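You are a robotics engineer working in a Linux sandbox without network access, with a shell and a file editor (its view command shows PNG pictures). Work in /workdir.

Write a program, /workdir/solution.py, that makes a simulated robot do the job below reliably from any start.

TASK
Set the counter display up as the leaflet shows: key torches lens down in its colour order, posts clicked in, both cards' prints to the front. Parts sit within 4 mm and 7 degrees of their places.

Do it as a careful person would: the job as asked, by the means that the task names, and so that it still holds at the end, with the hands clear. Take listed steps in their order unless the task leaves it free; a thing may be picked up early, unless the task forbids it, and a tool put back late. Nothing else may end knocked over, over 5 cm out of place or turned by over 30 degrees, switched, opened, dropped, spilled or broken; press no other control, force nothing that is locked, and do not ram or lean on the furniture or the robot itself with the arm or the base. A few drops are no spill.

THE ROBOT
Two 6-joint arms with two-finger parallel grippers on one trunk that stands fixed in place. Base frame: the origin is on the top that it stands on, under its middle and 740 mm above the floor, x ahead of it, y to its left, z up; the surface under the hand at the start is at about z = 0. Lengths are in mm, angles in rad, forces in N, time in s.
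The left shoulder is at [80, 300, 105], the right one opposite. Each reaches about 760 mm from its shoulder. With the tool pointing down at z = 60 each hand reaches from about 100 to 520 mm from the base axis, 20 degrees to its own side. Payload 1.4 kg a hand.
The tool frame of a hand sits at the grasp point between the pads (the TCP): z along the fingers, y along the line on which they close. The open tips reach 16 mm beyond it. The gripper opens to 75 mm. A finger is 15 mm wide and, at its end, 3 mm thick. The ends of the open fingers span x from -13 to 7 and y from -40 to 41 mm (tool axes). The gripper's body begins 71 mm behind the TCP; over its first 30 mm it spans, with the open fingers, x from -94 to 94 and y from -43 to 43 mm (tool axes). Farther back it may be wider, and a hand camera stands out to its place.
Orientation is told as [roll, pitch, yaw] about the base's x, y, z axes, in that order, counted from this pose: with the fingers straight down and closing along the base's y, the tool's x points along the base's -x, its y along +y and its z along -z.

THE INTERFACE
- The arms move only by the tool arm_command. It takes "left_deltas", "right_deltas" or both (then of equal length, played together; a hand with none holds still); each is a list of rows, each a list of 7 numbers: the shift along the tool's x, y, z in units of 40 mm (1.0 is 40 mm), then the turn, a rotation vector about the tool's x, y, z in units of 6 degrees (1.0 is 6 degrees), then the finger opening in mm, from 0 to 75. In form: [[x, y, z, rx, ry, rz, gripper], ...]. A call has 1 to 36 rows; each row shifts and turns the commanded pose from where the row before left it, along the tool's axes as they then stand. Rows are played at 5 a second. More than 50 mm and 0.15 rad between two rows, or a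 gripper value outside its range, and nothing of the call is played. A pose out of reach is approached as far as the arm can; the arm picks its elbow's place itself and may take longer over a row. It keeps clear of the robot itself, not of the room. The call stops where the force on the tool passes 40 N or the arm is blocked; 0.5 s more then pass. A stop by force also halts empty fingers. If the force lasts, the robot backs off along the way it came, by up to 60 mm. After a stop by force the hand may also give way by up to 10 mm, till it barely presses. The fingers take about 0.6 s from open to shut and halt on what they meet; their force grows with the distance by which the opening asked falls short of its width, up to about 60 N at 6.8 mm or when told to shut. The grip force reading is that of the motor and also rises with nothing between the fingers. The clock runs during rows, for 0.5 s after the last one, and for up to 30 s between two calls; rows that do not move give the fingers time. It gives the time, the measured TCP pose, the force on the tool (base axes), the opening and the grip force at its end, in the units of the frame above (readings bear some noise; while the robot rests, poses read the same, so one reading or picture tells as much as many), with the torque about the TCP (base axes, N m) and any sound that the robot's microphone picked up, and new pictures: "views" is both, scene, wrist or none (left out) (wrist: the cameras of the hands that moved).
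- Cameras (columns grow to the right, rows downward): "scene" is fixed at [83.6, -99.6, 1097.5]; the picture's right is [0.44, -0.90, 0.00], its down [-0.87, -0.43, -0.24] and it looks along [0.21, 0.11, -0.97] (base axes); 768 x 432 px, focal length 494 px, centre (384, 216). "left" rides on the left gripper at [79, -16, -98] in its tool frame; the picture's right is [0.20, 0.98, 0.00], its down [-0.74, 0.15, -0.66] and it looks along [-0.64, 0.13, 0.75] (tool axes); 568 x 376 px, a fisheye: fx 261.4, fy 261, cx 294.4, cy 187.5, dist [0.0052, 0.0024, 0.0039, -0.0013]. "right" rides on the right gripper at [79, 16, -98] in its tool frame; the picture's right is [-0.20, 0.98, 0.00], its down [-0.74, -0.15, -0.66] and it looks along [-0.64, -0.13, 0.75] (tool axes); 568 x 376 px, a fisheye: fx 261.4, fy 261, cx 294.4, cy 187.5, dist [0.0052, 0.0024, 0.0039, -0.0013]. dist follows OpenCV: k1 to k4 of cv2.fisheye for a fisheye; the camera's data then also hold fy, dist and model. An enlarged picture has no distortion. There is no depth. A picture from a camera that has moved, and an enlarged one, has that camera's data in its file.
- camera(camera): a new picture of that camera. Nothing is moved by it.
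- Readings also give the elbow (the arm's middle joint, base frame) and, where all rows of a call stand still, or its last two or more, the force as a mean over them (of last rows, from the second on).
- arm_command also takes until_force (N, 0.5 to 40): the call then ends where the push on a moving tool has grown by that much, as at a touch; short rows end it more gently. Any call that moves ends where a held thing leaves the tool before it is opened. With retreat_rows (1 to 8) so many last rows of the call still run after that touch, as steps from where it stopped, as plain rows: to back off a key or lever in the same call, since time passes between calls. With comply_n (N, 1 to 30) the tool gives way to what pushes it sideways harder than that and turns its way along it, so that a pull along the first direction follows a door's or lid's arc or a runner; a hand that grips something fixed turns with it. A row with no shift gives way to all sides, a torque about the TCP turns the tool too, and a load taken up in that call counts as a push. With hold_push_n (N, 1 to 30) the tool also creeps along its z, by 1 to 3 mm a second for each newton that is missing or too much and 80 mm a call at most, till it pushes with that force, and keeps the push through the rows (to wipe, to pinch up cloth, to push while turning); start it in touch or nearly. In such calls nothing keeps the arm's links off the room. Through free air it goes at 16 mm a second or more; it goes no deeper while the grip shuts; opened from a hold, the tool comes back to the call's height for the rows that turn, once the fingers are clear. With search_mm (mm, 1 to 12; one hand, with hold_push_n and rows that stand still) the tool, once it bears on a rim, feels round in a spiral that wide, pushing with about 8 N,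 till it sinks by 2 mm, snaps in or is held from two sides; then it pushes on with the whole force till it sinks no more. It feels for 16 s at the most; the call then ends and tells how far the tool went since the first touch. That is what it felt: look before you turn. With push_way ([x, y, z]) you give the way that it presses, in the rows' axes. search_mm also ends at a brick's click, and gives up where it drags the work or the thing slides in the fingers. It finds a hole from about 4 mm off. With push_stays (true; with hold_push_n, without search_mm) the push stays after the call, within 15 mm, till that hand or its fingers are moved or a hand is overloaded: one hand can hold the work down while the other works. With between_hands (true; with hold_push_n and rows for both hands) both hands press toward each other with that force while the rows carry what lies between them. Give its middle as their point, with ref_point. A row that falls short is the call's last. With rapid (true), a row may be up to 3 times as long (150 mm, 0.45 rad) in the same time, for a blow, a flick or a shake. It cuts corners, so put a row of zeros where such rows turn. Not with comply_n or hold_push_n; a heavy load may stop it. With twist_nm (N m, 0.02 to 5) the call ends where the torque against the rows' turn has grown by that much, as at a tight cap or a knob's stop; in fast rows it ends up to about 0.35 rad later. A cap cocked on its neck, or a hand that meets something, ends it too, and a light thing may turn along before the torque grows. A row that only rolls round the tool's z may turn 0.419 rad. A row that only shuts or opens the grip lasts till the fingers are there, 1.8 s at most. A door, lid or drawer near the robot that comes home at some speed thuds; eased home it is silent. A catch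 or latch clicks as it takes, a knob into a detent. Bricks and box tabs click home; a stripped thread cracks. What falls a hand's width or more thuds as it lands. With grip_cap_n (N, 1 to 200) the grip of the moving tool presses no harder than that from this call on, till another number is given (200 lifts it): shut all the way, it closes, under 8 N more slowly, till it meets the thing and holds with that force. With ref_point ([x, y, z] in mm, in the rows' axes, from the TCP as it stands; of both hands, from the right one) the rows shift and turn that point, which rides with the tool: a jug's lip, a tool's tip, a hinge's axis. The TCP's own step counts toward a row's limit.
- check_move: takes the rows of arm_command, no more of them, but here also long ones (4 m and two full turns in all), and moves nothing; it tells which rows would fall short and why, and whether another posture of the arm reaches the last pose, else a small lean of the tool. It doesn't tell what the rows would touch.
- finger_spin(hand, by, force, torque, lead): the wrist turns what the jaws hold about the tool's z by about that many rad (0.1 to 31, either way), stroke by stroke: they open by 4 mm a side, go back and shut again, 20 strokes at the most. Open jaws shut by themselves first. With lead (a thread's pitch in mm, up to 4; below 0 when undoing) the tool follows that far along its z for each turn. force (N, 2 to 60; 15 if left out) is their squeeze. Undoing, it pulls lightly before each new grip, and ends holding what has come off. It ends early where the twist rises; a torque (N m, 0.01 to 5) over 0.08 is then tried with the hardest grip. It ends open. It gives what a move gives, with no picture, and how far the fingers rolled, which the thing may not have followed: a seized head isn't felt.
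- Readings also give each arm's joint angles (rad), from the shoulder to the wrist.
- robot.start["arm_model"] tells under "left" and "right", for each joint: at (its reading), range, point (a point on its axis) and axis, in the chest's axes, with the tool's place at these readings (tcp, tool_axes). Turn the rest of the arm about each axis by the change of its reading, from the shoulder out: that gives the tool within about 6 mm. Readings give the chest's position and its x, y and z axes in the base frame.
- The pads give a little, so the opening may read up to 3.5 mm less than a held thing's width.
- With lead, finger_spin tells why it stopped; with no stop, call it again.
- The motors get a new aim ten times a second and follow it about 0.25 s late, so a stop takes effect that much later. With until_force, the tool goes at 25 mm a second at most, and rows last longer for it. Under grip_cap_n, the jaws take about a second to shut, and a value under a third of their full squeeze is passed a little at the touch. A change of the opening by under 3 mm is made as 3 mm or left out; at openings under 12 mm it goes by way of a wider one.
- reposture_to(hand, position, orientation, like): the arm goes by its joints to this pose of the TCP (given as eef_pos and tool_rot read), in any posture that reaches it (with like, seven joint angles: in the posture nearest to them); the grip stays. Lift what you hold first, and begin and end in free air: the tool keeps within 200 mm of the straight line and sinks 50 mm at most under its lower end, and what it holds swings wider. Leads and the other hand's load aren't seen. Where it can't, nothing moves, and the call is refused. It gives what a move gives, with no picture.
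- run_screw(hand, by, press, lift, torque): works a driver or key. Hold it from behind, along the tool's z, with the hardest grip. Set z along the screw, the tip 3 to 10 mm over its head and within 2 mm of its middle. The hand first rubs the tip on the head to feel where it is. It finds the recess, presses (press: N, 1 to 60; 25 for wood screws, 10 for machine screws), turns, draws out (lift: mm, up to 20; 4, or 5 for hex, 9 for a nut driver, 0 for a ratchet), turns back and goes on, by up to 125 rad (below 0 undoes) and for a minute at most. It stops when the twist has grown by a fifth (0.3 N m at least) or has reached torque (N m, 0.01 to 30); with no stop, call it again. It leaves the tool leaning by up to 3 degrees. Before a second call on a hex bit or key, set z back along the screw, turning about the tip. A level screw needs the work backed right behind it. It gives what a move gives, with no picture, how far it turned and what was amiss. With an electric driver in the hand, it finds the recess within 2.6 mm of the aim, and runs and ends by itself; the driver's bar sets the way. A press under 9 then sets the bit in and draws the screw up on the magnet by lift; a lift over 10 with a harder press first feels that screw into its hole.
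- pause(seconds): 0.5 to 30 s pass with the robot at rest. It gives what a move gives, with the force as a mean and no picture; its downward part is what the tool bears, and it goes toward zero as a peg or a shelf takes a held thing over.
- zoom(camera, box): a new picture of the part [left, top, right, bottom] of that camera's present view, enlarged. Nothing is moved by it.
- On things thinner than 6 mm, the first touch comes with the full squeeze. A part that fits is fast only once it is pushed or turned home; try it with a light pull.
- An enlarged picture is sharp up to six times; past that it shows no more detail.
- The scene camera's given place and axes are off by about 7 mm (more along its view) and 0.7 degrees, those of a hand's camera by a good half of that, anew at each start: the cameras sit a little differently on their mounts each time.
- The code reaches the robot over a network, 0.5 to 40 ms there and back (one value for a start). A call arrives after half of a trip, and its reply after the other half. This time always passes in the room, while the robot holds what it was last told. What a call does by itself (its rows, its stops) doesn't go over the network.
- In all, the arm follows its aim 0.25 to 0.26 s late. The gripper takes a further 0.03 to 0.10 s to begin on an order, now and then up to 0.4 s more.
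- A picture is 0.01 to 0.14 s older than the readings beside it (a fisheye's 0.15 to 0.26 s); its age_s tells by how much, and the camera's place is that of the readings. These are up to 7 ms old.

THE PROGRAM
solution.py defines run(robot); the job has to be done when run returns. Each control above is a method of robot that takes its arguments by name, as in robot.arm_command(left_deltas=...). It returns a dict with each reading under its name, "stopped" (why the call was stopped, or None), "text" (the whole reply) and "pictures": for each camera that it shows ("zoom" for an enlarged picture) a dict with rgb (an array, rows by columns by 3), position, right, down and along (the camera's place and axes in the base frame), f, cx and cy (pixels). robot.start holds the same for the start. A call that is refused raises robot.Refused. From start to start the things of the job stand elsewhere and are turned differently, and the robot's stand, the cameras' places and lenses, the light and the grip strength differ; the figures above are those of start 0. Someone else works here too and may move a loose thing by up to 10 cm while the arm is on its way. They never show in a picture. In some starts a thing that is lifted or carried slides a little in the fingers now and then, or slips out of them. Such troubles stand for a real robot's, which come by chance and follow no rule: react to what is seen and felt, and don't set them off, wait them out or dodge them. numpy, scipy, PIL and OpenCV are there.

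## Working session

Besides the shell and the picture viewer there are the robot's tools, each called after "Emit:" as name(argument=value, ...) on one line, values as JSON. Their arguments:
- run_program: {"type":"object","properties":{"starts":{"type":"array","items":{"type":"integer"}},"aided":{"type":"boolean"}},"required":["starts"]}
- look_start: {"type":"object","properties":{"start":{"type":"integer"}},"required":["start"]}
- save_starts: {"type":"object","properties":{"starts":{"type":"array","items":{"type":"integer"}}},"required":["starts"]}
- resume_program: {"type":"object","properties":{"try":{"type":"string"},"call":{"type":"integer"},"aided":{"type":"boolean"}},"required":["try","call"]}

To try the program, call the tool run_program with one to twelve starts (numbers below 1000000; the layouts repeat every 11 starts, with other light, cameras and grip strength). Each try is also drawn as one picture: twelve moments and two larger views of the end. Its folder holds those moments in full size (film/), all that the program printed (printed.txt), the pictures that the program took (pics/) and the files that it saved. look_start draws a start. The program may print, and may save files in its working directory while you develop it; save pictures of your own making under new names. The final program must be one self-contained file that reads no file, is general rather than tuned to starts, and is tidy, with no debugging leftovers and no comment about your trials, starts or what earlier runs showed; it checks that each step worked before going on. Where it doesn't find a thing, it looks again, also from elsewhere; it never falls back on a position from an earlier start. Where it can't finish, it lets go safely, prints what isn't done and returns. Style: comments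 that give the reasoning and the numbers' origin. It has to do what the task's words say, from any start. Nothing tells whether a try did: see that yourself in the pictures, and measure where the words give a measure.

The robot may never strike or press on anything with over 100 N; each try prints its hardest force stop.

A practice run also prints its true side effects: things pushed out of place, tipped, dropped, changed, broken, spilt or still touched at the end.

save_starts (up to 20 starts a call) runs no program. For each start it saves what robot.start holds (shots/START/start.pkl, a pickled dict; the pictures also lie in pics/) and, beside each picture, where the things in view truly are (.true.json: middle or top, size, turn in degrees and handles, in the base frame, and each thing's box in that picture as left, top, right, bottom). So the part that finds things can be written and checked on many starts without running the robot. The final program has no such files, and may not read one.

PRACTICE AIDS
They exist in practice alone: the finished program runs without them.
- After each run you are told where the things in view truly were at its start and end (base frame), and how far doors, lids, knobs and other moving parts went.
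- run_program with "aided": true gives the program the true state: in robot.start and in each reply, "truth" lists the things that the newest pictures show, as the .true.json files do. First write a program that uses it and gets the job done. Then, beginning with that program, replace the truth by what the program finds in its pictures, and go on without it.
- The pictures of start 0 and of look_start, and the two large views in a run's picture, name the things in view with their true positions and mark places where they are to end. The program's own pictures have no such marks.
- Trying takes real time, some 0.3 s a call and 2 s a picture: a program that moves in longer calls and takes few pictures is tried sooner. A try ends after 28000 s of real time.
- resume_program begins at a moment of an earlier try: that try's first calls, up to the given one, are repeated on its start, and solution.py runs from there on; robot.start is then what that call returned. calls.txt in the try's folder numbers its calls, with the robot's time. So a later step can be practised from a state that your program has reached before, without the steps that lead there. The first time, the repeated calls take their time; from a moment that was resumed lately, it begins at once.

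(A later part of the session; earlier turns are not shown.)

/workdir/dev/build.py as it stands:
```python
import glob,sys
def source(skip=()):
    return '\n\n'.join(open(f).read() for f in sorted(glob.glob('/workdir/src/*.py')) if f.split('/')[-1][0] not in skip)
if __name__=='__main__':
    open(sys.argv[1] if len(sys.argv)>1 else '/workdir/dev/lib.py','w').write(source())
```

```bash
cd /workdir && cat src/i_plan.py src/j_skill.py
```

```text
# ----------------------------------------------------------------------------
# Choosing hands and grasps
# ----------------------------------------------------------------------------
class Seat:
    """Where a part belongs: its pose on a parent, how deep it goes in there, and other parts that guide it."""

    def __init__(self, parent, local, depth, guides=()):
        self.parent, self.local, self.depth, self.guides = parent, local, depth, guides

    @property
    def pose(self):
        return self.parent.pose @ self.local

    def miss(self, thing):
        """How far a thing's middle and its turn are off."""
        middle = shift(*thing.shape.centre)
        return min((apart(self.pose @ twin @ middle, thing.pose @ middle) for twin in thing.kind.twins), key=lambda m: m[1])


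def shortfall(value, least, ample):
    """A cost that is 0 from ample on, grows to 4 at least, and bars what lies under that."""
    return np.where(value > least, 4 * (np.maximum(ample - value, 0) / (ample - least)) ** 2, np.inf)


def room(kind, poses, blocks):
    """The gap between a thing at these poses and some blocks, up to 150 mm."""
    return Obstacles(blocks, -np.inf).clearance(apply(poses, kind.points), 0, 150)


class Plan:
    """The next step that brings a thing toward its seat.

    Working back from the seat, it keeps for each hand and grasp the cost of finishing and the step that begins
    it: setting the thing in, handing it over, or laying it on the table to take it anew. A torch lies on the
    flats by which it has to be set in, and many parts lie out of the reach of the hand that sets them."""

    def __init__(self, cell, thing, whim=0.0, without=()):
        self.cell, self.thing, self.whim = cell, thing, whim
        self.holder = thing.parent if isinstance(thing.parent, Hand) else None
        self.grasps = thing.kind.grasps + ([] if self.holder is None else [self.holder.grasp()])
        self.tools, self.widths, self.openings, costs = map(np.array, zip(*self.grasps))
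        self.blocks = cell.fixed_blocks() + cell.thing_blocks([thing, *without])
        self.obstacles = Obstacles(self.blocks)
        own = Obstacles(placed(inv(thing.pose), [b for member in cell.group(thing) for b in member.blocks()]), -np.inf)
        self.costs = {}
        for hand in cell.hands.values():
            gaps = np.minimum(hand.hand_clearance(self.tools, own, self.openings, True),
                              hand.hand_clearance(self.tools, own, self.widths + 8, True))
            self.costs[hand] = np.where(gaps > 1, costs + whim * cell.random.random(len(costs)), np.inf)
            if self.holder:
                self.costs[hand][-1] = 0 if hand is self.holder else np.inf

    def access(self, hand, poses, lift, openings):
        """What it costs to have the thing at each pose in each grasp, and lifted from there (poses x grasps)."""
        tools = np.asarray(poses)[:, None] @ self.tools
        able = np.isfinite(self.costs[hand]) & (apply(tools, (-44, 0, -100))[..., 2] > 50)
        q = hand.posture(np.array([tools[able], moved(tools[able], lift * Z)]))
        costs, openings = shortfall(leeway(q).min(0), 0.03, 0.25), np.broadcast_to(openings, able.shape)[able]
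        reached = np.flatnonzero(np.isfinite(costs))
        for k in np.array_split(reached, range(1000, len(reached), 1000)) if len(reached) else ():
            costs[k] += shortfall(np.minimum(hand.clearance(q[0, k], self.obstacles, openings[k], True),
                                             hand.clearance(q[1, k], self.obstacles, openings[k]) + 1), 0.8, 6)
        result = np.full(able.shape, np.inf)
        result[able] = costs
        return result + self.whim * self.cell.random.random((len(result), 1))

    def taking(self, hand, poses, lift=30):
        return self.access(hand, poses, lift, self.openings) + self.costs[hand]

    def leaving(self, hand, poses, lift=30):
        return self.access(hand, poses, lift, released(self.widths))

    def offer(self, hand, costs, step):
        """Keeps the best of some ways to finish (ways x grasps) where they beat the ones known."""
        for grasp in np.flatnonzero(costs.min(0) < self.finish[hand]):
            way = costs[:, grasp].argmin()
            self.finish[hand][grasp], self.steps[hand][grasp] = costs[way, grasp], step(way)

    def handovers(self, giver, taker, wanted):
        """Tries poses in the air between the arms, for the taker's best grasps and the giver's wanted ones."""
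        random, worth = self.cell.random, self.finish[taker] + self.costs[taker]
        if not (wanted.any() and np.isfinite(worth).any()):
            return
        tools = moved(np.tile(np.eye(4), (2500, 1, 1)), random.uniform((150, -110, 90), (340, 110, 210), (2500, 3)))
        tools[:, :3, :3] = Rotation.from_quat(random.normal(size=(2500, 4))).as_matrix()
        back = shift(*40 * FINGER_BACK)
        costs = shortfall(leeway(taker.posture(np.array([tools, tools @ back]))).min(0), 0.05, 0.3)
        tools, costs = tools[np.isfinite(costs)], costs[np.isfinite(costs)]
        for second in [k for k in np.argsort(worth)[:8] if np.isfinite(worth[k])]:
            hand = Obstacles(placed(self.tools[second], taker.hand_blocks(self.openings[second])), -np.inf)
            pair = shortfall(giver.hand_clearance(self.tools, hand, released(self.widths), True), 3, 12)
            firsts, poses = np.flatnonzero(np.isfinite(pair) & wanted), tools @ inv(self.tools[second])
            held = poses[:, None] @ self.tools[firsts]
            q = giver.posture(np.array([held, held @ back]))
            total = np.full((len(poses), len(self.tools)), np.inf)
            total[:, firsts] = shortfall(leeway(q).min(0), 0.05, 0.3) + costs[:, None] + pair[firsts] + worth[second] + 4
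            # The rest of the arms is checked only for the best few poses of each grasp.
            checked = np.full(total.shape, np.inf)
            for k, first in enumerate(firsts):
                best = [way for way in np.argsort(total[:, first])[:6] if total[way, first] < self.finish[giver][first]]
                if best:
                    gaps = np.minimum(giver.clearance(q[0, best, k], self.obstacles, 75),
                                      taker.clearance(taker.posture(tools[best]), self.obstacles, 75))
                    checked[best, first] = total[best, first] + shortfall(gaps, 15, 35)
            self.offer(giver, checked, lambda way: ("hand over", poses[way], self.grasps[second]))

    def set_downs(self):
        """Tries free places on the table, in each rest in which the thing is no more than twice as high as wide."""
        kind, random, finish = self.thing.kind, self.cell.random, {hand: costs.copy() for hand, costs in self.finish.items()}
        for rest, oddness in zip(kind.rests, kind.oddness):
            size = np.ptp(apply(rest, kind.shape.box), axis=0)
            if size[2] > 2 * size[:2].min():
                continue
            x, y, yaw = random.uniform((150, -450, 0), (470, 450, 2 * np.pi), (900, 3)).T
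            poses = on_table(x, y, yaw) @ shift(*-apply(rest, kind.shape.centre)[:2]) @ rest
            costs = shortfall(room(kind, poses, self.blocks), 20, 55) + 10 * oddness + 6
            best = np.argsort(costs)[:min(200, np.isfinite(costs).sum())]
            if len(best):
                poses, costs = poses[best], costs[best]
                costs += np.min([(self.taking(hand, poses) + finish[hand]).min(1) for hand in finish], 0)
                for hand in finish:
                    self.offer(hand, self.leaving(hand, poses) + costs[:, None], lambda way: ("lay down", poses[way]))

    def aim_for(self, seat):
        """Begins with the grasps in which a hand can set the thing in directly."""
        twins = self.thing.kind.twins
        self.finish, self.steps = {hand: np.full(len(self.tools), np.inf) for hand in self.costs}, {hand: {} for hand in self.costs}
        for hand in self.costs:
            self.offer(hand, self.leaving(hand, [seat.pose @ twin for twin in twins], seat.depth + 12),
                       lambda way: ("set in", seat, twins[way]))

    def next_step(self, seat):
        """The hand, and what it is to do: (hand, "take", grasp) or the step that begins the cheapest finish."""
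        thing, hands = self.thing, list(self.costs)
        if self.holder:
            begin = {hand: np.r_[np.full(len(self.tools) - 1, np.inf), self.costs[hand][-1]] for hand in hands}
        else:
            begin = {hand: self.taking(hand, [thing.pose], thing.seat.depth + 15 if thing.seat else 30)[0] for hand in hands}
        self.aim_for(seat)
        # Each round lets the thing change hands or grasps once more; that is worth it only while the way is dear.
        for limit in (7, 16, 26, np.inf):
            hand = min(hands, key=lambda hand: (begin[hand] + self.finish[hand]).min())
            grasp = (begin[hand] + self.finish[hand]).argmin()
            self.cost = begin[hand][grasp] + self.finish[hand][grasp]
            if self.cost < limit:
                return (hand, *(self.steps[hand][grasp] if self.holder else ("take", self.grasps[grasp])))
            if limit < 20:
                for giver, taker in (hands, hands[::-1]):
                    self.handovers(giver, taker, np.isfinite(begin[giver] if limit < 10 else self.costs[giver]))
            if 10 < limit < np.inf:
                self.set_downs()
        raise NoWay(f"no grasp brings the {thing.name} to its place")
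# ----------------------------------------------------------------------------
# Taking, handing over and setting in
# ----------------------------------------------------------------------------
class Worker(Cell):
    def confirm(self, hand, thing):
        """Looks whether a thing, and what it stands on, is still where the plan has it."""
        loose, before = thing.stack[0], thing.pose
        if self.in_sight(hand, loose) > 0.15:
            group = [member for member in self.group(loose) if not member.shape.smooth or member is loose]
            view = self.close_view(hand, group, 20)
            if not (self.follow(view, group) or self.follow(view, group, 2.5)):
                if loose.parent is None:
                    self.lose(loose)
                raise Trouble(f"the {loose.name} is not where it was")
        distance, angle = apart(before, thing.pose)
        if distance > 15 or angle > 12 * DEG:
            raise Trouble(f"the {loose.name} has moved")

    def look_in_hand(self, hand, eye=None):
        view = self.close_view(eye or hand, [hand.held])
        return self.follow(view, [hand.held]) or self.follow(view, [hand.held], 3)

    def grip(self, hand, thing, grasp):
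        """Comes to a grasp in stages, with a look at each, and shuts the fingers on the thing."""
        tool, width, opening, _ = grasp
        way = hand.way_out(thing.pose @ tool, opening, self.obstacles(hand))
        hand.travel(hand.posture(moved(thing.pose @ tool, way)), opening)
        self.confirm(hand, thing)
        hand.settle(moved(thing.pose @ tool, 0.5 * way), 1.5)
        view = self.close_view(hand, [thing])
        if not self.follow(view, thing.stack):
            self.confirm(hand, thing)
        if len(thing.stack) > 1:
            self.follow(view, [thing])
        hand.settle(thing.pose @ tool, 0.8, tries=4)
        slip = to_vector(inv(hand.pose) @ thing.pose @ tool)
        hand.jaws(0, thing.kind.squeeze)
        # The pads give, so the opening reads up to 3.5 mm under the width.
        if not max(width - 5, 0.6) < hand.opening < width + 2.5:
            missed = hand.opening
            hand.jaws(opening)
            hand.glide(moved(hand.pose, way))
            raise Trouble(f"the fingers shut to {missed:.0f} mm on the {thing.name}, not to {width:.0f} mm")
        # The pads have centred the thing and turned it flat against them.
        thing.put(hand.pose @ from_vector(slip * (1, 0, 1, 0, 1, 0)) @ inv(tool), SLID / 2, SLID, hand, hand.pose)
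        hand.held, hand.held_width = thing, hand.opening

    def take(self, hand, thing, grasp):
        rise = thing.seat.depth + 15 if thing.seat else 30
        self.grip(hand, thing, grasp)
        hand.glide(moved(hand.pose, rise * Z), pace=8)
        self.look_in_hand(hand)

    def let_go(self, hand):
        """Opens and draws back. The command is first set to where the hand is, so that it does not spring."""
        opening = released(hand.held_width + 1)
        hand.held = None
        hand.glide(hand.pose, free=False)
        hand.jaws(opening)
        hand.glide(moved(hand.pose, hand.way_out(hand.pose, opening, self.obstacles(hand))), pace=10)

    def hand_over(self, giver, pose, grasp):
        thing = giver.held
        giver.travel(giver.posture(pose @ inv(thing.local)))
        self.look_in_hand(giver)
        giver.settle(pose @ inv(thing.local), 2)
        taker = self.other(giver)
        self.grip(taker, thing, grasp)
        self.let_go(giver)
        self.look_in_hand(taker)

    def second_eye(self, hand, points, final):
        """Brings the other hand's camera to look across the way of this one's, which judges depth poorly."""
        helper, middle = self.other(hand), points.mean(0)
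        across = unit(np.cross(middle - hand.camera.pose[:3, 3], Z))
        toward = unit(across * np.sign(across @ (middle - helper.local[:3, 3])) - 0.6 * Z)
        try:
            return [self.move_to_see([helper], points, np.ones(len(points)), (190, 320), toward, hand.blocks(final))[0]]
        except NoWay:
            return []

    def sight(self, eyes, thing, seat, points):
        """Pictures that show a thing and its seat together. Tells whether the thing was made out in one."""
        seen = False
        for eye in eyes:
            view = self.view(eye, np.vstack([points, apply(thing.pose, thing.shape.box)]))
            self.follow(view, seat.parent.stack + list(seat.guides))
            seen |= self.follow(view, [thing]) or self.follow(view, [thing], 3)
        return seen

    def lower(self, hand, seat, twin, eyes, points):
        """Lines the held thing up over the seat's mouth and lowers it. Tells whether it went all the way down."""
        thing = hand.held

        def tool(height, aside=np.zeros(3)):
            return moved(seat.pose @ shift(z=height) @ twin @ inv(thing.local), aside)

        def down():
            return (inv(seat.pose) @ thing.pose)[2, 3] < 1.3

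        for gap, near in ((6, 1.2), (3, 0.6)):
            hand.settle(tool(seat.depth + gap), near, thing.local[:3, 3])
            if not self.sight(eyes, thing, seat, points):
                raise Trouble(f"the {thing.name} can't be made out in the hand")
        hand.settle(tool(seat.depth + 2), 0.5, thing.local[:3, 3])
        for height in np.arange(seat.depth - 6, 0, -15):
            hand.glide(tool(height), pace=5, free=False)
            if (inv(seat.pose) @ thing.pose)[2, 3] > height + 5:
                return False
        # The soft arm presses with some 0.4 N for each mm of overshoot; a small circle helps the chamfers.
        for over, radius in ((2, 0), (5, 0), (5, 1.5)):
            for angle in range(0, 361 if radius else 1, 90):
                hand.glide(tool(-over, radius * level(angle)), pace=5, free=False)
                if down():
                    return True
        return False

    def set_in(self, hand, seat, twin):
        thing = hand.held
        hovers = hand.posture(moved(seat.pose @ twin @ inv(thing.local), np.outer(seat.depth + np.array([40, 30, 20, 12]), Z)))
        hand.travel(hovers[np.minimum(leeway(hovers), 0.08).argmax()])
        self.confirm(hand, seat.parent)
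        self.look_in_hand(hand)
        (x, y, _), top = thing.shape.box[-1], seat.depth
        points = apply(seat.pose, box((-x - 12, x + 12), (-y - 12, y + 12), (top - 5, top + 15)))
        hand.settle(seat.pose @ shift(z=top + 10) @ twin @ inv(thing.local), 2, thing.local[:3, 3])
        eyes = self.second_eye(hand, points, hand.posture(seat.pose @ twin @ inv(thing.local))) + [hand]
        for _ in range(3):
            if self.lower(hand, seat, twin, eyes, points):
                break
            hand.glide(seat.pose @ shift(z=top + 6) @ twin @ inv(thing.local), pace=6, free=False)
        else:
            raise Trouble(f"the {thing.name} does not go into its seat")
        if thing.kind is POST:
            self.press_home(hand)
        thing.put(between(thing.pose @ twin, seat.pose, 0.7), LIFTED / 2, LIFTED, seat.parent)
        thing.seat = seat
        self.let_go(hand)
        if not self.sight(eyes, thing, seat, points):
            self.lose(thing)
            raise Trouble(f"the {thing.name} is not seen in its seat")

    def press_home(self, hand):
        pass

    def lay_down(self, hand, pose):
        thing = hand.held
        hand.travel(hand.posture(moved(pose @ inv(thing.local), 35 * Z)))
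        self.look_in_hand(hand)
        hand.settle(moved(pose @ inv(thing.local), 6 * Z), 1.5)
        self.put_down(hand, pose)

    def put_down(self, hand, pose):
        thing = hand.held
        hand.glide(moved(pose @ inv(thing.local), -2.5 * Z), pace=4, free=False)
        thing.put(on_table(*thing.pose[:2, 3], yaw_of(thing.pose @ inv(pose))) @ shift(*-pose[:2, 3]) @ pose, NUDGED, NUDGED)
        self.let_go(hand)
        self.confirm(hand, thing)

    def recover(self, trouble):
        """After a trouble: a hand that has lost its load forgets it, and the thing is sought round that place."""
        print(f"{trouble}; trying again")
        for hand in self.hands.values():
            if hand.held is not None and hand.emptied():
                thing, hand.held = hand.held, None
                thing.put(thing.pose, NUDGED, NUDGED)
                self.lose(thing)

    def put_all_down(self):
        """Lays whatever a hand holds on the nearest free place."""
        for hand in self.hands.values():
            thing = hand.held
            if thing is None:
                continue
            rest = max(thing.kind.rests, key=lambda rest: rest[2, :3] @ thing.pose[2, :3])
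            x, y, yaw = self.random.normal(size=(3, 800)) * self.random.uniform(0, 1, 800) * [[150], [200], [1]]
            poses = on_table(thing.pose[0, 3] + x, thing.pose[1, 3] + y, yaw_of(thing.pose @ inv(rest)) + yaw) @ rest
            plan = Plan(self, thing)
            costs = plan.leaving(hand, poses)[:, -1] + shortfall(room(thing.kind, poses, plan.blocks), 3, 30) + np.hypot(x, y) / 50 + np.abs(yaw)
            if not np.isfinite(costs.min()):
                raise NoWay(f"no place to lay the {thing.name} down")
            self.lay_down(hand, poses[costs.argmin()])

    def bring(self, thing, seat):
        """Takes one planned step after another, till the thing is seen to sit in its seat."""
        troubles = 0
        for _ in range(30):
            try:
                self.search([part.stack[0] for part in (thing, seat.parent)])
                distance, angle = seat.miss(thing)
                if thing.seat is seat and distance < 2.5 and angle < 5 * DEG:
                    return
                hand, step, *details = Plan(self, thing, 0.7 * troubles).next_step(seat)
                if step == "take":
                    self.take(hand, thing, *details)
                else:
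                    {"set in": self.set_in, "hand over": self.hand_over, "lay down": self.lay_down}[step](hand, *details)
            except Trouble as trouble:
                troubles += 1
                self.recover(trouble)
                if troubles > 10:
                    break
        raise Trouble(f"the {thing.name} could not be brought to its place")

    def level_way(self, hand, thing, tool, goal):
        """The height and poses by which a tray goes to a goal: it slides if it can, else it goes low over the parts."""
        obstacles = Obstacles(self.fixed_blocks() + self.thing_blocks([thing]), -np.inf)
        line = hand.frames_at(np.linspace(*hand.posture(np.array([thing.pose, goal]) @ tool), 25))[6] @ inv(tool)
        way = on_table(line[:, 0, 3], line[:, 1, 3], yaw_of(line))
        # The rack is held far from its centre of mass, so it can only slide.
        for height in (0, 48, 72) if thing.kind is BASE else (0,):
            q = hand.posture(moved(way @ tool, height * Z))
            if leeway(q).min() > 0.02 and hand.clearance(q, obstacles, 30, load=apply(inv(tool), thing.kind.points)).min() > 8 + height / 6:
                return height, way
        return None

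    def best_move(self, thing, poses, costs):
        """The cheapest move to one of these poses: (cost, hand, grasp, goal, level way or None)."""
        plan, options = Plan(self, thing), []
        poses, costs = poses[np.isfinite(costs)], costs[np.isfinite(costs)]
        for hand in self.hands.values():
            taking = plan.taking(hand, [thing.pose])
            plan.costs[hand][np.isinf(taking[0])] = np.inf
            total = taking + plan.leaving(hand, poses) + costs[:, None]
            for k in np.argsort(total.min(1))[:min(40, np.isfinite(total).any(1).sum())]:
                grasp = plan.grasps[total[k].argmin()]
                if thing.kind not in (BASE, RACK):
                    options.append((total[k].min(), hand, grasp, poses[k], None))
                elif way := self.level_way(hand, thing, grasp[0], poses[k]):
                    options.append((total[k].min() + way[0] / 50, hand, grasp, poses[k], way))
        return min(options, key=lambda option: option[0], default=(np.inf, None, None, None, None))

    def move(self, thing, hand, grasp, goal, level_way):
        if hand is None:
            raise NoWay(f"no way to move the {thing.name}")
        if level_way is None:
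            self.take(hand, thing, grasp)
            self.lay_down(hand, goal)
            return
        height, way = level_way
        self.other(hand).park()
        self.grip(hand, thing, grasp)
        if height:
            hand.settle(moved(way[0] @ inv(thing.local), height * Z), 3, tries=3)
            self.look_in_hand(hand)
        hand.trace(hand.posture(moved(way @ inv(thing.local), (height + 1) * Z)))
        hand.settle(moved(goal @ inv(thing.local), (height > 0) * 10 * Z), 4, tries=2)
        hand.droop[:] = 0
        self.put_down(hand, goal)

    def clear_away(self, thing, wanted):
        """Lays a part elsewhere, turned much as it is, since the blocks in wanted need its place."""
        x, y, yaw = self.random.uniform((130, self.side_wall + 150, -0.6), (480, self.far_left - 100, 0.6), (1200, 3)).T
        poses = on_table(x, y, yaw) @ shift(*-thing.centre[:2]) @ thing.pose
        costs = shortfall(room(thing.kind, poses, self.fixed_blocks() + self.thing_blocks([thing])), 20, 55)
        costs += shortfall(room(thing.kind, poses, wanted), 60, 110) + np.hypot(x - thing.centre[0], y - thing.centre[1]) / 150
        self.move(thing, *self.best_move(thing, poses, costs)[1:])
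```

```bash
cd /workdir && cat src/k_job.py dev/x_all.py dev/hooks.py dev/snap.py dev/world.py dev/mk.py dev/ed.py tmp/p2.py tmp/p4.py
```

```text
# ----------------------------------------------------------------------------
# The job
# ----------------------------------------------------------------------------
class Job(Worker):
    def __init__(self, robot):
        super().__init__(robot)
        self.leaflet, self.rack, self.base = self.add(LEAFLET), self.add(RACK), self.add(BASE)
        self.tall_step, self.low_step = self.add(TALL_STEP), self.add(LOW_STEP)
        self.torches = [self.add(kind) for kind in 2 * list(TORCHES.values())]
        self.caps = [self.add(CAP), self.add(CAP)]
        self.posts, self.header, self.price = [self.add(POST), self.add(POST)], self.add(HEADER), self.add(PRICE)
        for thing, x, y, depth in ((self.posts[0], -100, 0, 20), (self.posts[1], 100, 0, 20), (self.header, 0, 52, 14), (self.price, 0, 0, 10)):
            thing.put(shift(x, y, RACK_TOP), spread(0.3, 0.05, 0.3, 0.2), spread(0.7, 0.3, 1.5, 0.5), self.rack)
            thing.seat = Seat(self.rack, thing.home, depth)
        self.order = None

    def survey(self):
        for hand in self.hands.values():
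            hand.rise()
            self.calibrate(hand)
            hand.park()
        loose = [thing for thing in self.things if thing.parent is None]
        self.search(loose)
        # The job's things stand clear of the side wall, the rack by 310 mm or more, and clear of other work.
        self.side_wall = min(self.side_wall, self.rack.centre[1] - 310, min(thing.centre[1] for thing in loose) - 180)
        self.far_left = max(self.leaflet.centre[1] + 420, max(thing.centre[1] for thing in loose) + 130)
        # An arm's errors come apart only in views from several postures.
        for hand in 2 * [self.left, self.right]:
            points = np.array([thing.centre for thing in loose])
            self.move_to_see([hand], points, self.random.uniform(0.2, 1, len(loose)), (220, 380))
            self.take_bearings(hand, 3)

    def read_leaflet(self):
        points = apply(self.leaflet.pose, LEAFLET_DISCS)
        readings, hand = [], None
        for _ in range(6):
            view = self.close_view(hand, [Fixture(LEAFLET.sketch, self.leaflet.pose)])
            if self.follow(view, [self.leaflet]):
                order = colour_order(view, self.leaflet)
                if order and order in readings:
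                    self.order = order
                    return
                readings.append(order)
            hand, _ = self.move_to_see(self.hands.values(), points, np.ones(8), (200, 450), self.leaflet.pose[:3, :3] @ (0, 0.7, -0.7))
            self.wide_view(hand)
        raise Trouble("the leaflet's colours could not be read twice alike")

    def place_base(self):
        """An arm reaches all seats well with the base 320 mm off and turned 65 degrees from facing it: the fingers
        have to lean along the header card to get high enough, and the wrist leans outward much better than aside."""
        foot = min((hand.local[:3, 3] for hand in self.hands.values()), key=lambda foot: norm(foot - self.rack.centre))
        inward, random, n = -np.sign(foot[1]), self.random, 1500
        reach, bearing = random.normal(325, 50, n), inward * random.uniform(-20, 75, n) * DEG
        places = on_table(foot[0] + reach * np.cos(bearing), foot[1] + reach * np.sin(bearing),
                          bearing + (random.choice((-1, 1), n) * random.normal(65, 16, n) - 90) * DEG)
        small = [self.low_step, self.tall_step] + self.torches + self.caps
        for attempt in range(12):
            try:
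                self.put_all_down()
                self.search([self.base] + small)
                poses = np.array([self.base.pose, *places])
                out = poses[:, :3, 3] - foot
                facing = np.arccos((unit(out) * poses[:, :3, 1]).sum(1).clip(-1, 1)) / DEG
                costs = ((norm(out, axis=1) - 320) / 40) ** 2 + ((facing - 65) / 12) ** 2
                costs += ((inward * np.arctan2(out[:, 1], out[:, 0]) / DEG - 20) / 25) ** 2
                # The hand leans toward the same end of the header card at the rack as at the base.
                costs += 8 * np.maximum(0, -(unit(out) * poses[:, :3, 0]).sum(1) * (unit(self.rack.pose[:3, 3] - foot) @ self.rack.pose[:3, 0]))
                # The hand needs room round the display. A part nearer than 40 mm is cleared away, at a price.
                costs += shortfall(room(BASE, poses, self.thing_blocks([self.base] + small)), 25, 130)
                costs += shortfall(room(BASE, poses, self.fixed_blocks()), 15, 50)
                gaps = np.array([room(BASE, poses, thing.blocks()) for thing in small])
                costs += np.minimum(shortfall(gaps, 40, 75), 4).sum(0)
                cost, *move = self.best_move(self.base, places, costs[1:])
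                stay = not cost < costs[0] - 1.5 - 0.5 * attempt
                goal = self.base.pose if stay else move[2]
                in_the_way = [thing for thing in small if room(BASE, goal[None], thing.blocks())[0] < 40]
                if in_the_way:
                    self.clear_away(random.choice(in_the_way), placed(goal, BASE.blocks))
                elif stay:
                    return
                else:
                    self.move(self.base, *move)
            except Trouble as trouble:
                self.recover(trouble)

    def set_steps(self):
        # The low one goes first: beside the tall one there would be no room for a finger.
        for step, y in ((self.low_step, -29.1), (self.tall_step, 20.9)):
            self.bring(step, Seat(self.base, shift(0, y, BASE_TOP), 4.9))

    def set_row(self, step, colours):
        deck = step.shape.box[-1, 2] - CUP_DEPTH
        for x, colour in zip(CUPS, colours):
            free = [torch for torch in self.torches if torch.kind is TORCHES[colour] and torch.seat is None]
            self.bring(min(free, key=lambda torch: norm(torch.centre - self.base.centre)), Seat(step, shift(x, 0, deck), CUP_DEPTH))

    def set_posts(self):
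        for post, x in zip(self.posts, (-100, 100)):
            self.bring(post, Seat(self.base, shift(x, 59.05, BASE_TOP), 20.2))

    def set_card(self, card):
        """A card is taken with the fingers in its plane, which shortens the reach; if need be the rack is drawn nearer."""
        seats = {self.header: Seat(self.base, shift(0, 59.05, BASE_TOP + GROOVE_FOOT), POST_LENGTH - GROOVE_FOOT, self.posts),
                 self.price: Seat(self.base, shift(0, -63.2, BASE_TOP), 9.8)}
        for _ in range(4):
            try:
                self.put_all_down()
                self.search([self.rack])
                x, y, yaw = self.random.normal((-50, 0, 0), (50, 50, 0.35), (800, 3)).T
                places = shift(*self.rack.pose[:2, 3]) @ on_table(x, y, yaw) @ turn(z=yaw_of(self.rack.pose))
                costs = np.zeros(len(places) + 1)
                for other in [other for other in seats if other.parent is self.rack]:
                    plan = Plan(self, other, without=[self.rack])
                    plan.aim_for(seats[other])
                    poses = np.array([self.rack.pose, *places]) @ other.local
                    costs += np.min([(plan.taking(hand, poses) + plan.finish[hand]).min(1) for hand in self.hands.values()], 0)
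                if costs[0] < min(costs.min() + 5, 14):
                    break
                gaps = room(RACK, places, self.fixed_blocks() + self.thing_blocks([self.rack]))
                costs = costs[1:] + shortfall(gaps, 12, 50) + np.hypot(x, y) / 50 + np.abs(yaw) * 3
                self.move(self.rack, *self.best_move(self.rack, places, costs)[1:])
            except Trouble as trouble:
                self.recover(trouble)
        self.bring(card, seats[card])

    def set_caps(self):
        for post in self.posts:
            cap = min((cap for cap in self.caps if cap.seat is None), key=lambda cap: norm(cap.centre - post.centre))
            self.bring(cap, Seat(post, shift(z=POST_LENGTH - CAP_DEPTH), CAP_DEPTH))

    def return_rack(self, home):
        for _ in range(4):
            try:
                self.put_all_down()
                self.search([self.rack])
                distance, angle = apart(self.rack.pose, home)
                if distance < 25 and angle < 12 * DEG:
                    return
                x, y, yaw = self.random.normal(0, (8, 8, 0.05), (100, 3)).T
                self.move(self.rack, *self.best_move(self.rack, home @ on_table(x, y, yaw), np.hypot(x, y) / 5)[1:])
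            except Trouble as trouble:
                self.recover(trouble)
        raise Trouble("the rack is not back in its place")
def traced(cls,names):
    for name in names:
        def wrap(f,name=name):
            def g(s,*a,**k):
                def show(v): return v.side if isinstance(v,Arm) else v.name if isinstance(v,Thing) else ''
                note('>',name,*filter(None,map(show,(s,)+a)))
                try: r=f(s,*a,**k)
                except Trouble as e: note('<',name,'TROUBLE',e);raise
                if name in('lower',): note('<',name,r)
                return r
            return g
        setattr(cls,name,wrap(getattr(cls,name)))
traced(Worker,['take','grip','set_in','hand_over','lay_down','move','clear_away','lower','let_go','second_eye','press_home']);traced(Hand,['park'])
_ns=Plan.next_step
def _next(s,seat,*a,**k):
    r=_ns(s,seat,*a,**k);note('PLAN',s.thing.name,r[0].side,r[1],'cost %.1f'%s.cost,'at',brief(s.thing.pose),brief(r[2][0]) if r[1]=='take' else '');return r
Plan.next_step=_next
_gl=Hand.glide
def _glide(s,pose,*a,**k):
    r=_gl(s,pose,*a,**k);d=to_vector(inv(pose)@s.pose);note('    glide',s.side,brief(pose),'miss',(s.pose[:3,3]-pose[:3,3]).round(1),'%.1f'%(norm(d[3:])/DEG),'F',r[s.side+'_contact_force'],'open',s.opening);return r
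Hand.glide=_glide
_br=Worker.bring
def _bring(s,thing,seat):
    _br(s,thing,seat);d,a=seat.miss(thing);note('DONE',thing.name,'miss %.1f %.1f'%(d,a/DEG),versus(thing));snapshot('done%03d'%Dev.calls)
Worker.bring=_bring
def run(robot):
    c=Job(Wrapped(robot));Dev.cell=c
    try:
        c.survey();c.read_leaflet();note(c.order)
        for t in c.things: note(t.name,t.known,brief(t.pose),versus(t))
        snapshot('done%03d'%Dev.calls)
        c.place_base();snapshot('done%03d'%Dev.calls)
        c.set_steps()
        c.set_row(c.tall_step,c.order[:2])
    except Exception: note(traceback.format_exc());print('exception')
    finally:
        for t in c.things: note(t.name,t.known,brief(t.pose),versus(t))
        snapshot('end')
"""dev-only instrumentation, appended to the sources in practice runs"""
import builtins,pickle,time,sys,os,traceback
np.set_printoptions(precision=2,suppress=True,linewidth=220)
class Dev:
    n=0;calls=0;t=0;log=None;t0=time.time();truth=None;view=None;cell=None
def note(*a):
    if Dev.log is None: Dev.log=open('log.txt','w')
    Dev.log.write('[%d c%d %.0fs] '%(Dev.n,Dev.calls,time.time()-Dev.t0)+' '.join(str(v) for v in a)+'\n');Dev.log.flush()
def brief(T): return '(%.0f %.0f %.0f | %s)'%(*T[:3,3],' '.join('%.0f'%v for v in Rotation.from_matrix(T[:3,:3]).as_euler('xyz',degrees=True)))
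class Wrapped:
    def __init__(s,robot): s.r=robot;s.start=robot.start;s.Refused=robot.Refused;Dev.truth=robot.start.get('truth');pickle.dump(robot.start,open('start.pkl','wb'))
    def __getattr__(s,name):
        def f(**k):
            Dev.calls+=1;r=getattr(s.r,name)(**k);Dev.truth=r.get('truth') or Dev.truth
            if name=='zoom': Dev.picture=r['pictures']['zoom'];Dev.cam=k['camera']
            else:
                Dev.reply={a:b for a,b in r.items() if a not in('pictures','truth')}
                extra=[l for l in r['text'].split('\n') if not l.startswith(('time','left_','right_','chest','left joints','right joints'))]
                if extra or r['stopped']: note('  >>',name,r['stopped'],extra)
            return r
        return f
def overlay(view,marks,x=None):
    b=view.camera.belief;x0=b.x
    if x is not None: b.x=x
    im=getattr(view,'im',None)
    if im is None: im=np.clip(view.rgb[:,:,::-1]*1.15,0,255).astype(np.uint8)
    for m in marks:
        for p,o in zip(m.projection()[0],m.agreement()): cv2.circle(im,tuple(np.round(p*16).astype(int).clip(-99999,99999)),14,(0,255,0) if o else (0,0,255),-1,cv2.LINE_AA,4)
    b.x=x0;view.im=im;return im
_vi=View.__init__
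def _view_init(s,*a):
    _vi(s,*a);Dev.n+=1;s.n=Dev.n;Dev.view=s
View.__init__=_view_init
def snapshot(name=None):
    c=Dev.cell;os.makedirs('snap',exist_ok=True)
    d=dict(x=c.belief.x,P=c.belief.P.astype(np.float64),picture={k:v for k,v in Dev.picture.items() if k!='rgb'},png=cv2.imencode('.png',Dev.picture['rgb'])[1],cam=Dev.cam,truth=Dev.truth,
      things=[(t.name,t.found,t.home,t.slack,None if t.parent is None else (t.parent.side if isinstance(t.parent,Arm) else c.things.index(t.parent))) for t in c.things],
      hands={k:(h.q,h.levers,h.opening,h.camera.home,h.aim,None if h.held is None else c.things.index(h.held)) for k,h in c.hands.items()},scene=c.scene_camera.home,wall=c.side_wall,far_left=c.far_left,tints=c.tints)
    pickle.dump(d,open('snap/%s.pkl'%(name or '%03d'%Dev.n),'wb'))
_cv=Cell.view
def _cell_view(s,*a,**k):
    v=_cv(s,*a,**k);Dev.cell=s;snapshot();return v
Cell.view=_cell_view
_seek=Fit.seek
def _fit_seek(s,*a,**k):
    r=_seek(s,*a,**k)
    if not getattr(Dev,'quiet',False):
        os.makedirs('look',exist_ok=True);im=overlay(s.view,s.marks,s.x);cv2.imwrite('look/%03d.jpg'%s.view.n,im)
        b=s.belief;before=[inv(s.view.camera.pose)@t.pose for t in s.things];x0=b.x;b.x=s.x;after=[inv(s.view.camera.pose)@t.pose for t in s.things];b.x=x0
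        note('  fit',Dev.cam,getattr(s.things[0],'name','finger')+'+'*(len(s.things)-1),'match %.2f surprise %.0f n %d'%(s.match,s.surprise,sum(map(len,s.marks))),'moved',' '.join('%.1f/%.1f'%(apart(p,q)[0],apart(p,q)[1]/DEG) for p,q in zip(before[:1],after)))
    return r
Fit.seek=_fit_seek
_rec=recognise
def recognise(view,group,spot):
    Dev.quiet=True
    try: r=_rec(view,group,spot)
    finally: Dev.quiet=False
    f=Fit(view,group,view.camera.belief.P);f.refine(f.start,(.8,));os.makedirs('look',exist_ok=True);cv2.imwrite('look/%03d.jpg'%view.n,overlay(view,f.marks,f.x))
    note('  rec',Dev.cam,group[0].name,spot.round(),r,'match %.2f colour %.2f'%(f.match,colour_match(view,group)) if r else '',brief(group[0].pose) if r else '');return r
TRUE={'base':'display base','post':'display post','cap':'post cap'}
def versus(t):
    n='key torch' if 'torch' in t.name else TRUE.get(t.name,t.name);c=[x for x in Dev.truth or [] if x['name']==n]
    if not c: return ''
    x=min(c,key=lambda x:norm(x['centre']-t.centre));y=np.arctan2(t.pose[1,0],t.pose[0,0])/DEG
    return 'vs truth %s'%(t.centre-x['centre']).round(1)+('' if 'torch' in n else ' yaw %.1f tilt %s'%((y-x['yaw']+180)%360-180,x['tilt']))
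"""load a snapshot of the belief with its picture"""
import sys,os,re,pickle;sys.path.insert(0,'/workdir/dev')
import libh as L
from libh import *
from fake import Fake
def kinds(): 
    K={}
    for v in list(vars(L).values())+list(L.TORCHES.values()):
        if isinstance(v,L.Kind): K[v.name]=v
    return K
def load(path):
    d=pickle.load(open(path,'rb'));run=os.path.dirname(os.path.dirname(os.path.abspath(path)))
    f=run+'/start.pkl'
    if not os.path.exists(f): f='/workdir/shots/%s/start.pkl'%run.split('start')[-1]
    r=Fake(f,L);c=Cell(r);K=kinds();Dev.cell=c;Dev.truth=d['truth']
    for name,found,home,slack,parent in d['things']:
        t=c.add(K[name]);t.found,t.home,t.slack=found,home,slack
    for t,(*_,parent) in zip(c.things,d['things']): t.parent=c.hands[parent] if isinstance(parent,str) else None if parent is None else c.things[parent]
    c.belief.x,c.belief.P=d['x'],d['P'];c.scene_camera.home=d['scene'];c.side_wall=d['wall'];c.far_left=d.get('far_left');c.tints=d.get('tints',{})
    for k,(q,lev,op,cam,aim,held) in d['hands'].items():
        h=c.hands[k];h.q,h.levers,h.opening,h.camera.home,h.aim=q,lev,op,cam,aim;h.held=None if held is None else c.things[held]
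        r.T[k]=h.reading(q);r.g[k]=op
    pic=dict(d['picture'],rgb=cv2.imdecode(d['png'],1));Dev.picture=pic;Dev.cam=d['cam']
    return c,View(pic,c.scene_camera if d['cam']=='scene' else c.hands[d['cam']].camera,c.bodies(),c.tints.get(d['cam'],0.))
def true_pose(name,k=0):
    t=[t for t in Dev.truth if t['name']==name][k];return shift(*t['centre'][:2],t['foot_top_z'][0])@turn(z=t['yaw']*DEG)
"""an offline world from the truth of a saved start, for the planner"""
import sys,json,glob;sys.path.insert(0,'/workdir/dev')
import libh as L
from libh import *
from fake import Fake
LEAF={0:(553,125)}
def truth(k):
    out={}
    for j in glob.glob(f'/workdir/shots/{k}/pics/*.true.json'):
        d=json.load(open(j));d=d['things'] if isinstance(d,dict) else d
        for t in d: out[t['name'],tuple(np.round(t['centre']))]=t
    return list(out.values())
def world(k):
    c=Job(Fake(k,L));T=truth(k);Dev.cell=c;s=spread(.3,.02,.02,.3)
    def of(n): return [t for t in T if t['name']==n]
    def flat(t): return on_table(*t['centre'][:2],t['yaw']*DEG)
    R={0:(415,-363,-82),1:(534,-256,-92),2:(529,-472,-93),3:(411,-564,-94),4:(437,-169,-90),5:(488,-566,-61),6:(489,-526,-103),7:(432,-414,-116),8:(373,-379,-114),9:(472,-65,-70),10:(561,-508,-109)}[k]
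    c.rack.put(on_table(R[0],R[1],R[2]*DEG),s,NUDGED)
    for t,n in ((c.base,'display base'),(c.low_step,'low step'),(c.tall_step,'tall step')): t.put(flat(of(n)[0]),s,NUDGED)
    for t,x in zip(c.caps,of('post cap')): t.put(flat(x),s,NUDGED)
    r=np.random.default_rng(k)
    for t,x in zip(c.torches,of('key torch')):
        rest=t.kind.rests[0];t.put(on_table(*x['centre'][:2],r.uniform(-.45,.3))@shift(*-apply(rest,t.shape.centre)[:2])@rest,s,NUDGED)
    ys=[t.centre[1] for t in c.torches if t.known];c.leaflet.put(on_table(553,np.mean(ys)-60,-90*DEG),s,NUDGED)
    c.side_wall=min(-440,R[1]-310);c.far_left=max(ys)+200
    for h in c.hands.values(): h.read(h.reading(h.rest));h.aim=h.reading(h.rest);c.robot.T[h.side]=h.aim
    return c
"""python3 dev/mk.py [experiment.py]: writes solution.py = sources + hooks + experiment"""
import sys;sys.path.insert(0,'/workdir/dev')
from build import source
s=source();open('/workdir/dev/lib.py','w').write(s)
h=open('/workdir/dev/hooks.py').read()
open('/workdir/dev/libh.py','w').write(s+'\n\n'+h)
open('/workdir/solution.py','w').write(s+'\n\n'+h+'\n\n'+open(sys.argv[1]).read())
def sub(f,a,b,n=1):
    f=f if f.startswith('/') else '/workdir/'+f
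    s=open(f).read();assert a in s,(f,a);open(f,'w').write(s.replace(a,b,n))
def span(f,a,b,new):
    """replace from the start of a up to the start of b (None: the end)"""
    f=f if f.startswith('/') else '/workdir/'+f
    s=open(f).read();i=s.index(a);j=len(s) if b is None else s.index(b,i);open(f,'w').write(s[:i]+new+s[j:])
import sys;sys.path.insert(0,'/workdir/dev')
from world import *
for k in map(int,sys.argv[1:]):
    c=world(k);t0=time.time();s=spread(.3,.02,.02,.3);home=c.rack.pose
    for i,t in enumerate(c.torches+c.caps):
        if not t.known: t.put(on_table(150+80*(i%4),c.far_left-60,0.)@t.kind.rests[0],s,NUDGED)
    def move(thing,hand,grasp,goal,way):
        if hand is None: raise NoWay('move '+thing.name)
        print(k,'move',thing.name,brief(thing.pose),'->',brief(goal),hand.side,way and way[0]);thing.put(goal,s,NUDGED)
    c.move=move;c.place_base();print(k,' time %.1f'%(time.time()-t0),brief(c.base.pose))
    def bring(thing,seat):
        out=[];t0=time.time()
        for i in range(7):
            P=Plan(c,thing)
            try: hand,step,*d=P.next_step(seat)
            except NoWay as e: out.append('NOWAY');break
            out.append('%s %s %.0f'%(hand.side[0],step.split()[0],P.cost))
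            if step=='take': thing.put(thing.pose,s,SLID,hand);thing.home=inv(d[0][0]);hand.held,hand.held_width=thing,d[0][1]
            if step=='hand over': hand.held=None;hand=c.other(hand);thing.put(thing.pose,s,SLID,hand);thing.home=inv(d[1][0]);hand.held,hand.held_width=thing,d[1][1]
            if step=='lay down': hand.held=None;thing.put(d[0],s,NUDGED)
            if step=='set in': break
        for h in c.hands.values(): h.held=None
        thing.put(seat.pose,s,LIFTED,seat.parent);thing.seat=seat
        if len(out)>2+('torch' in thing.name) or 'NOWAY' in out or int(out[0].split()[-1])>7: print('  ',thing.name,', '.join(out),'%.0fs'%(time.time()-t0),flush=True)
    c.bring=bring;c.set_steps()
    c.set_row(c.tall_step,['green','purple','red','yellow']);c.set_row(c.low_step,['red','yellow','green','purple'])
    c.set_posts();c.set_card(c.header);c.set_caps();c.set_card(c.price)
    try: c.return_rack(home)
    except Trouble as e: print(e)
    print(k,'total %.0f'%(time.time()-t0))
import sys;sys.path.insert(0,'/workdir/dev')
from world import *
for k,xy in ((0,(233,332)),(0,(259,244)),(8,(163,242))):
    c=world(k);t=min([t for t in c.torches if t.known],key=lambda t:norm(t.centre[:2]-xy));P=Plan(c,t);print(brief(t.pose))
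    for h in c.hands.values():
        tools=t.pose@P.tools;q=h.posture(tools);q1=h.posture(moved(tools,30*Z));l=np.minimum(leeway(q),leeway(q1));ok=np.isfinite(P.costs[h])&(tools[:,2,2]<-.3)
        for g in [g for g in np.argsort(-l) if ok[g]][:6]:
            print(h.side,g,brief(tools[g]),q[g].round(2),'lee %.2f %.2f'%(leeway(q[g]),leeway(q1[g])),'gap',h.clearance(q[g][None],P.obstacles,P.openings[g],True) if l[g]>-.5 else '')
```

```bash
cd /workdir && python3 dev/mk.py dev/x_all.py && ls runs
```

```text
002_start1
003_start3
004_start0
005_start0
006_start0
007_start0
008_start0
009_start0
009_start2
010_start1
010_start10
010_start3
010_start9
011_start0
012_start0
012_start9
013_start0
```

Emit:
run_program(starts=[0], aided=true)

```text
start 0: the program ran to its end; ended at 142 s after 126 calls; force stops 0; side effects: none; picture: runs/014_start0/film.png
truly, at the start (base frame, mm): display base middle [355.0, -84.0, 15.0], turned 93.0 degrees; low step middle [602.0, -240.0, 12.0], turned 94.0 degrees; key torch middle [373.0, 182.0, 11.0], turned 66.0 degrees; key torch middle [186.0, 28.0, 11.0], turned 61.0 degrees; key torch middle [480.0, 201.0, 11.0], turned 98.0 degrees; key torch middle [259.0, 244.0, 11.0], turned 87.0 degrees; tall step middle [206.0, -347.0, 24.0], turned -81.0 degrees; key torch middle [262.0, 103.0, 11.0], turned 89.0 degrees; key torch middle [394.0, 289.0, 11.0], turned 69.0 degrees; key torch middle [233.0, 332.0, 11.0], turned 88.0 degrees; key torch middle [408.0, 95.0, 11.0], turned 95.0 degrees; post cap middle [479.0, -34.0, 8.0], turned -23.0 degrees; post cap middle [181.0, 134.0, 8.0], turned -72.0 degrees; header card middle [466.0, -356.0, 36.0], turned -82.0 degrees; price card middle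 [415.0, -363.0, 23.0], turned -82.0 degrees; display post middle [401.0, -264.0, 84.0], turned -82.0 degrees
truly, at the end (base frame, mm): display base middle [300.0, -89.0, 15.0], turned 17.0 degrees; low step middle [309.0, -116.0, 22.0], turned -163.0 degrees; key torch middle [373.0, 182.0, 11.0], turned 66.0 degrees; key torch middle [186.0, 28.0, 11.0], turned 61.0 degrees; key torch middle [480.0, 201.0, 11.0], turned 98.0 degrees; key torch middle [259.0, 244.0, 11.0], turned 87.0 degrees; tall step middle [294.0, -68.0, 34.0], turned -163.0 degrees; key torch middle [262.0, 103.0, 11.0], turned 89.0 degrees; key torch middle [394.0, 289.0, 11.0], turned 69.0 degrees; key torch middle [233.0, 332.0, 11.0], turned 88.0 degrees; key torch middle [408.0, 95.0, 11.0], turned 95.0 degrees; post cap middle [479.0, -34.0, 8.0], turned -23.0 degrees; post cap middle [181.0, 134.0, 8.0], turned -72.0 degrees; header card middle [466.0, -356.0, 36.0], turned -82.0 degrees; price card middle [415.0, -363.0, 23.0], turned -82.0 degrees; display post middle [401.0, -264.0, 84.0], turned -82.0 degrees
the tall step is not seen in its seat; trying again
no grasp brings the green torch to its place; trying again
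no grasp brings the green torch to its place; trying again
no grasp brings the green torch to its place; trying again
no grasp brings the green torch to its place; trying again
no grasp brings the green torch to its place; trying again
no grasp brings the green torch to its place; trying again
no grasp brings the green torch to its place; trying again
no grasp brings the green torch to its place; trying again
no grasp brings the green torch to its place; trying again
no grasp brings the green torch to its place; trying again
no grasp brings the green torch to its place; trying again
exception
```

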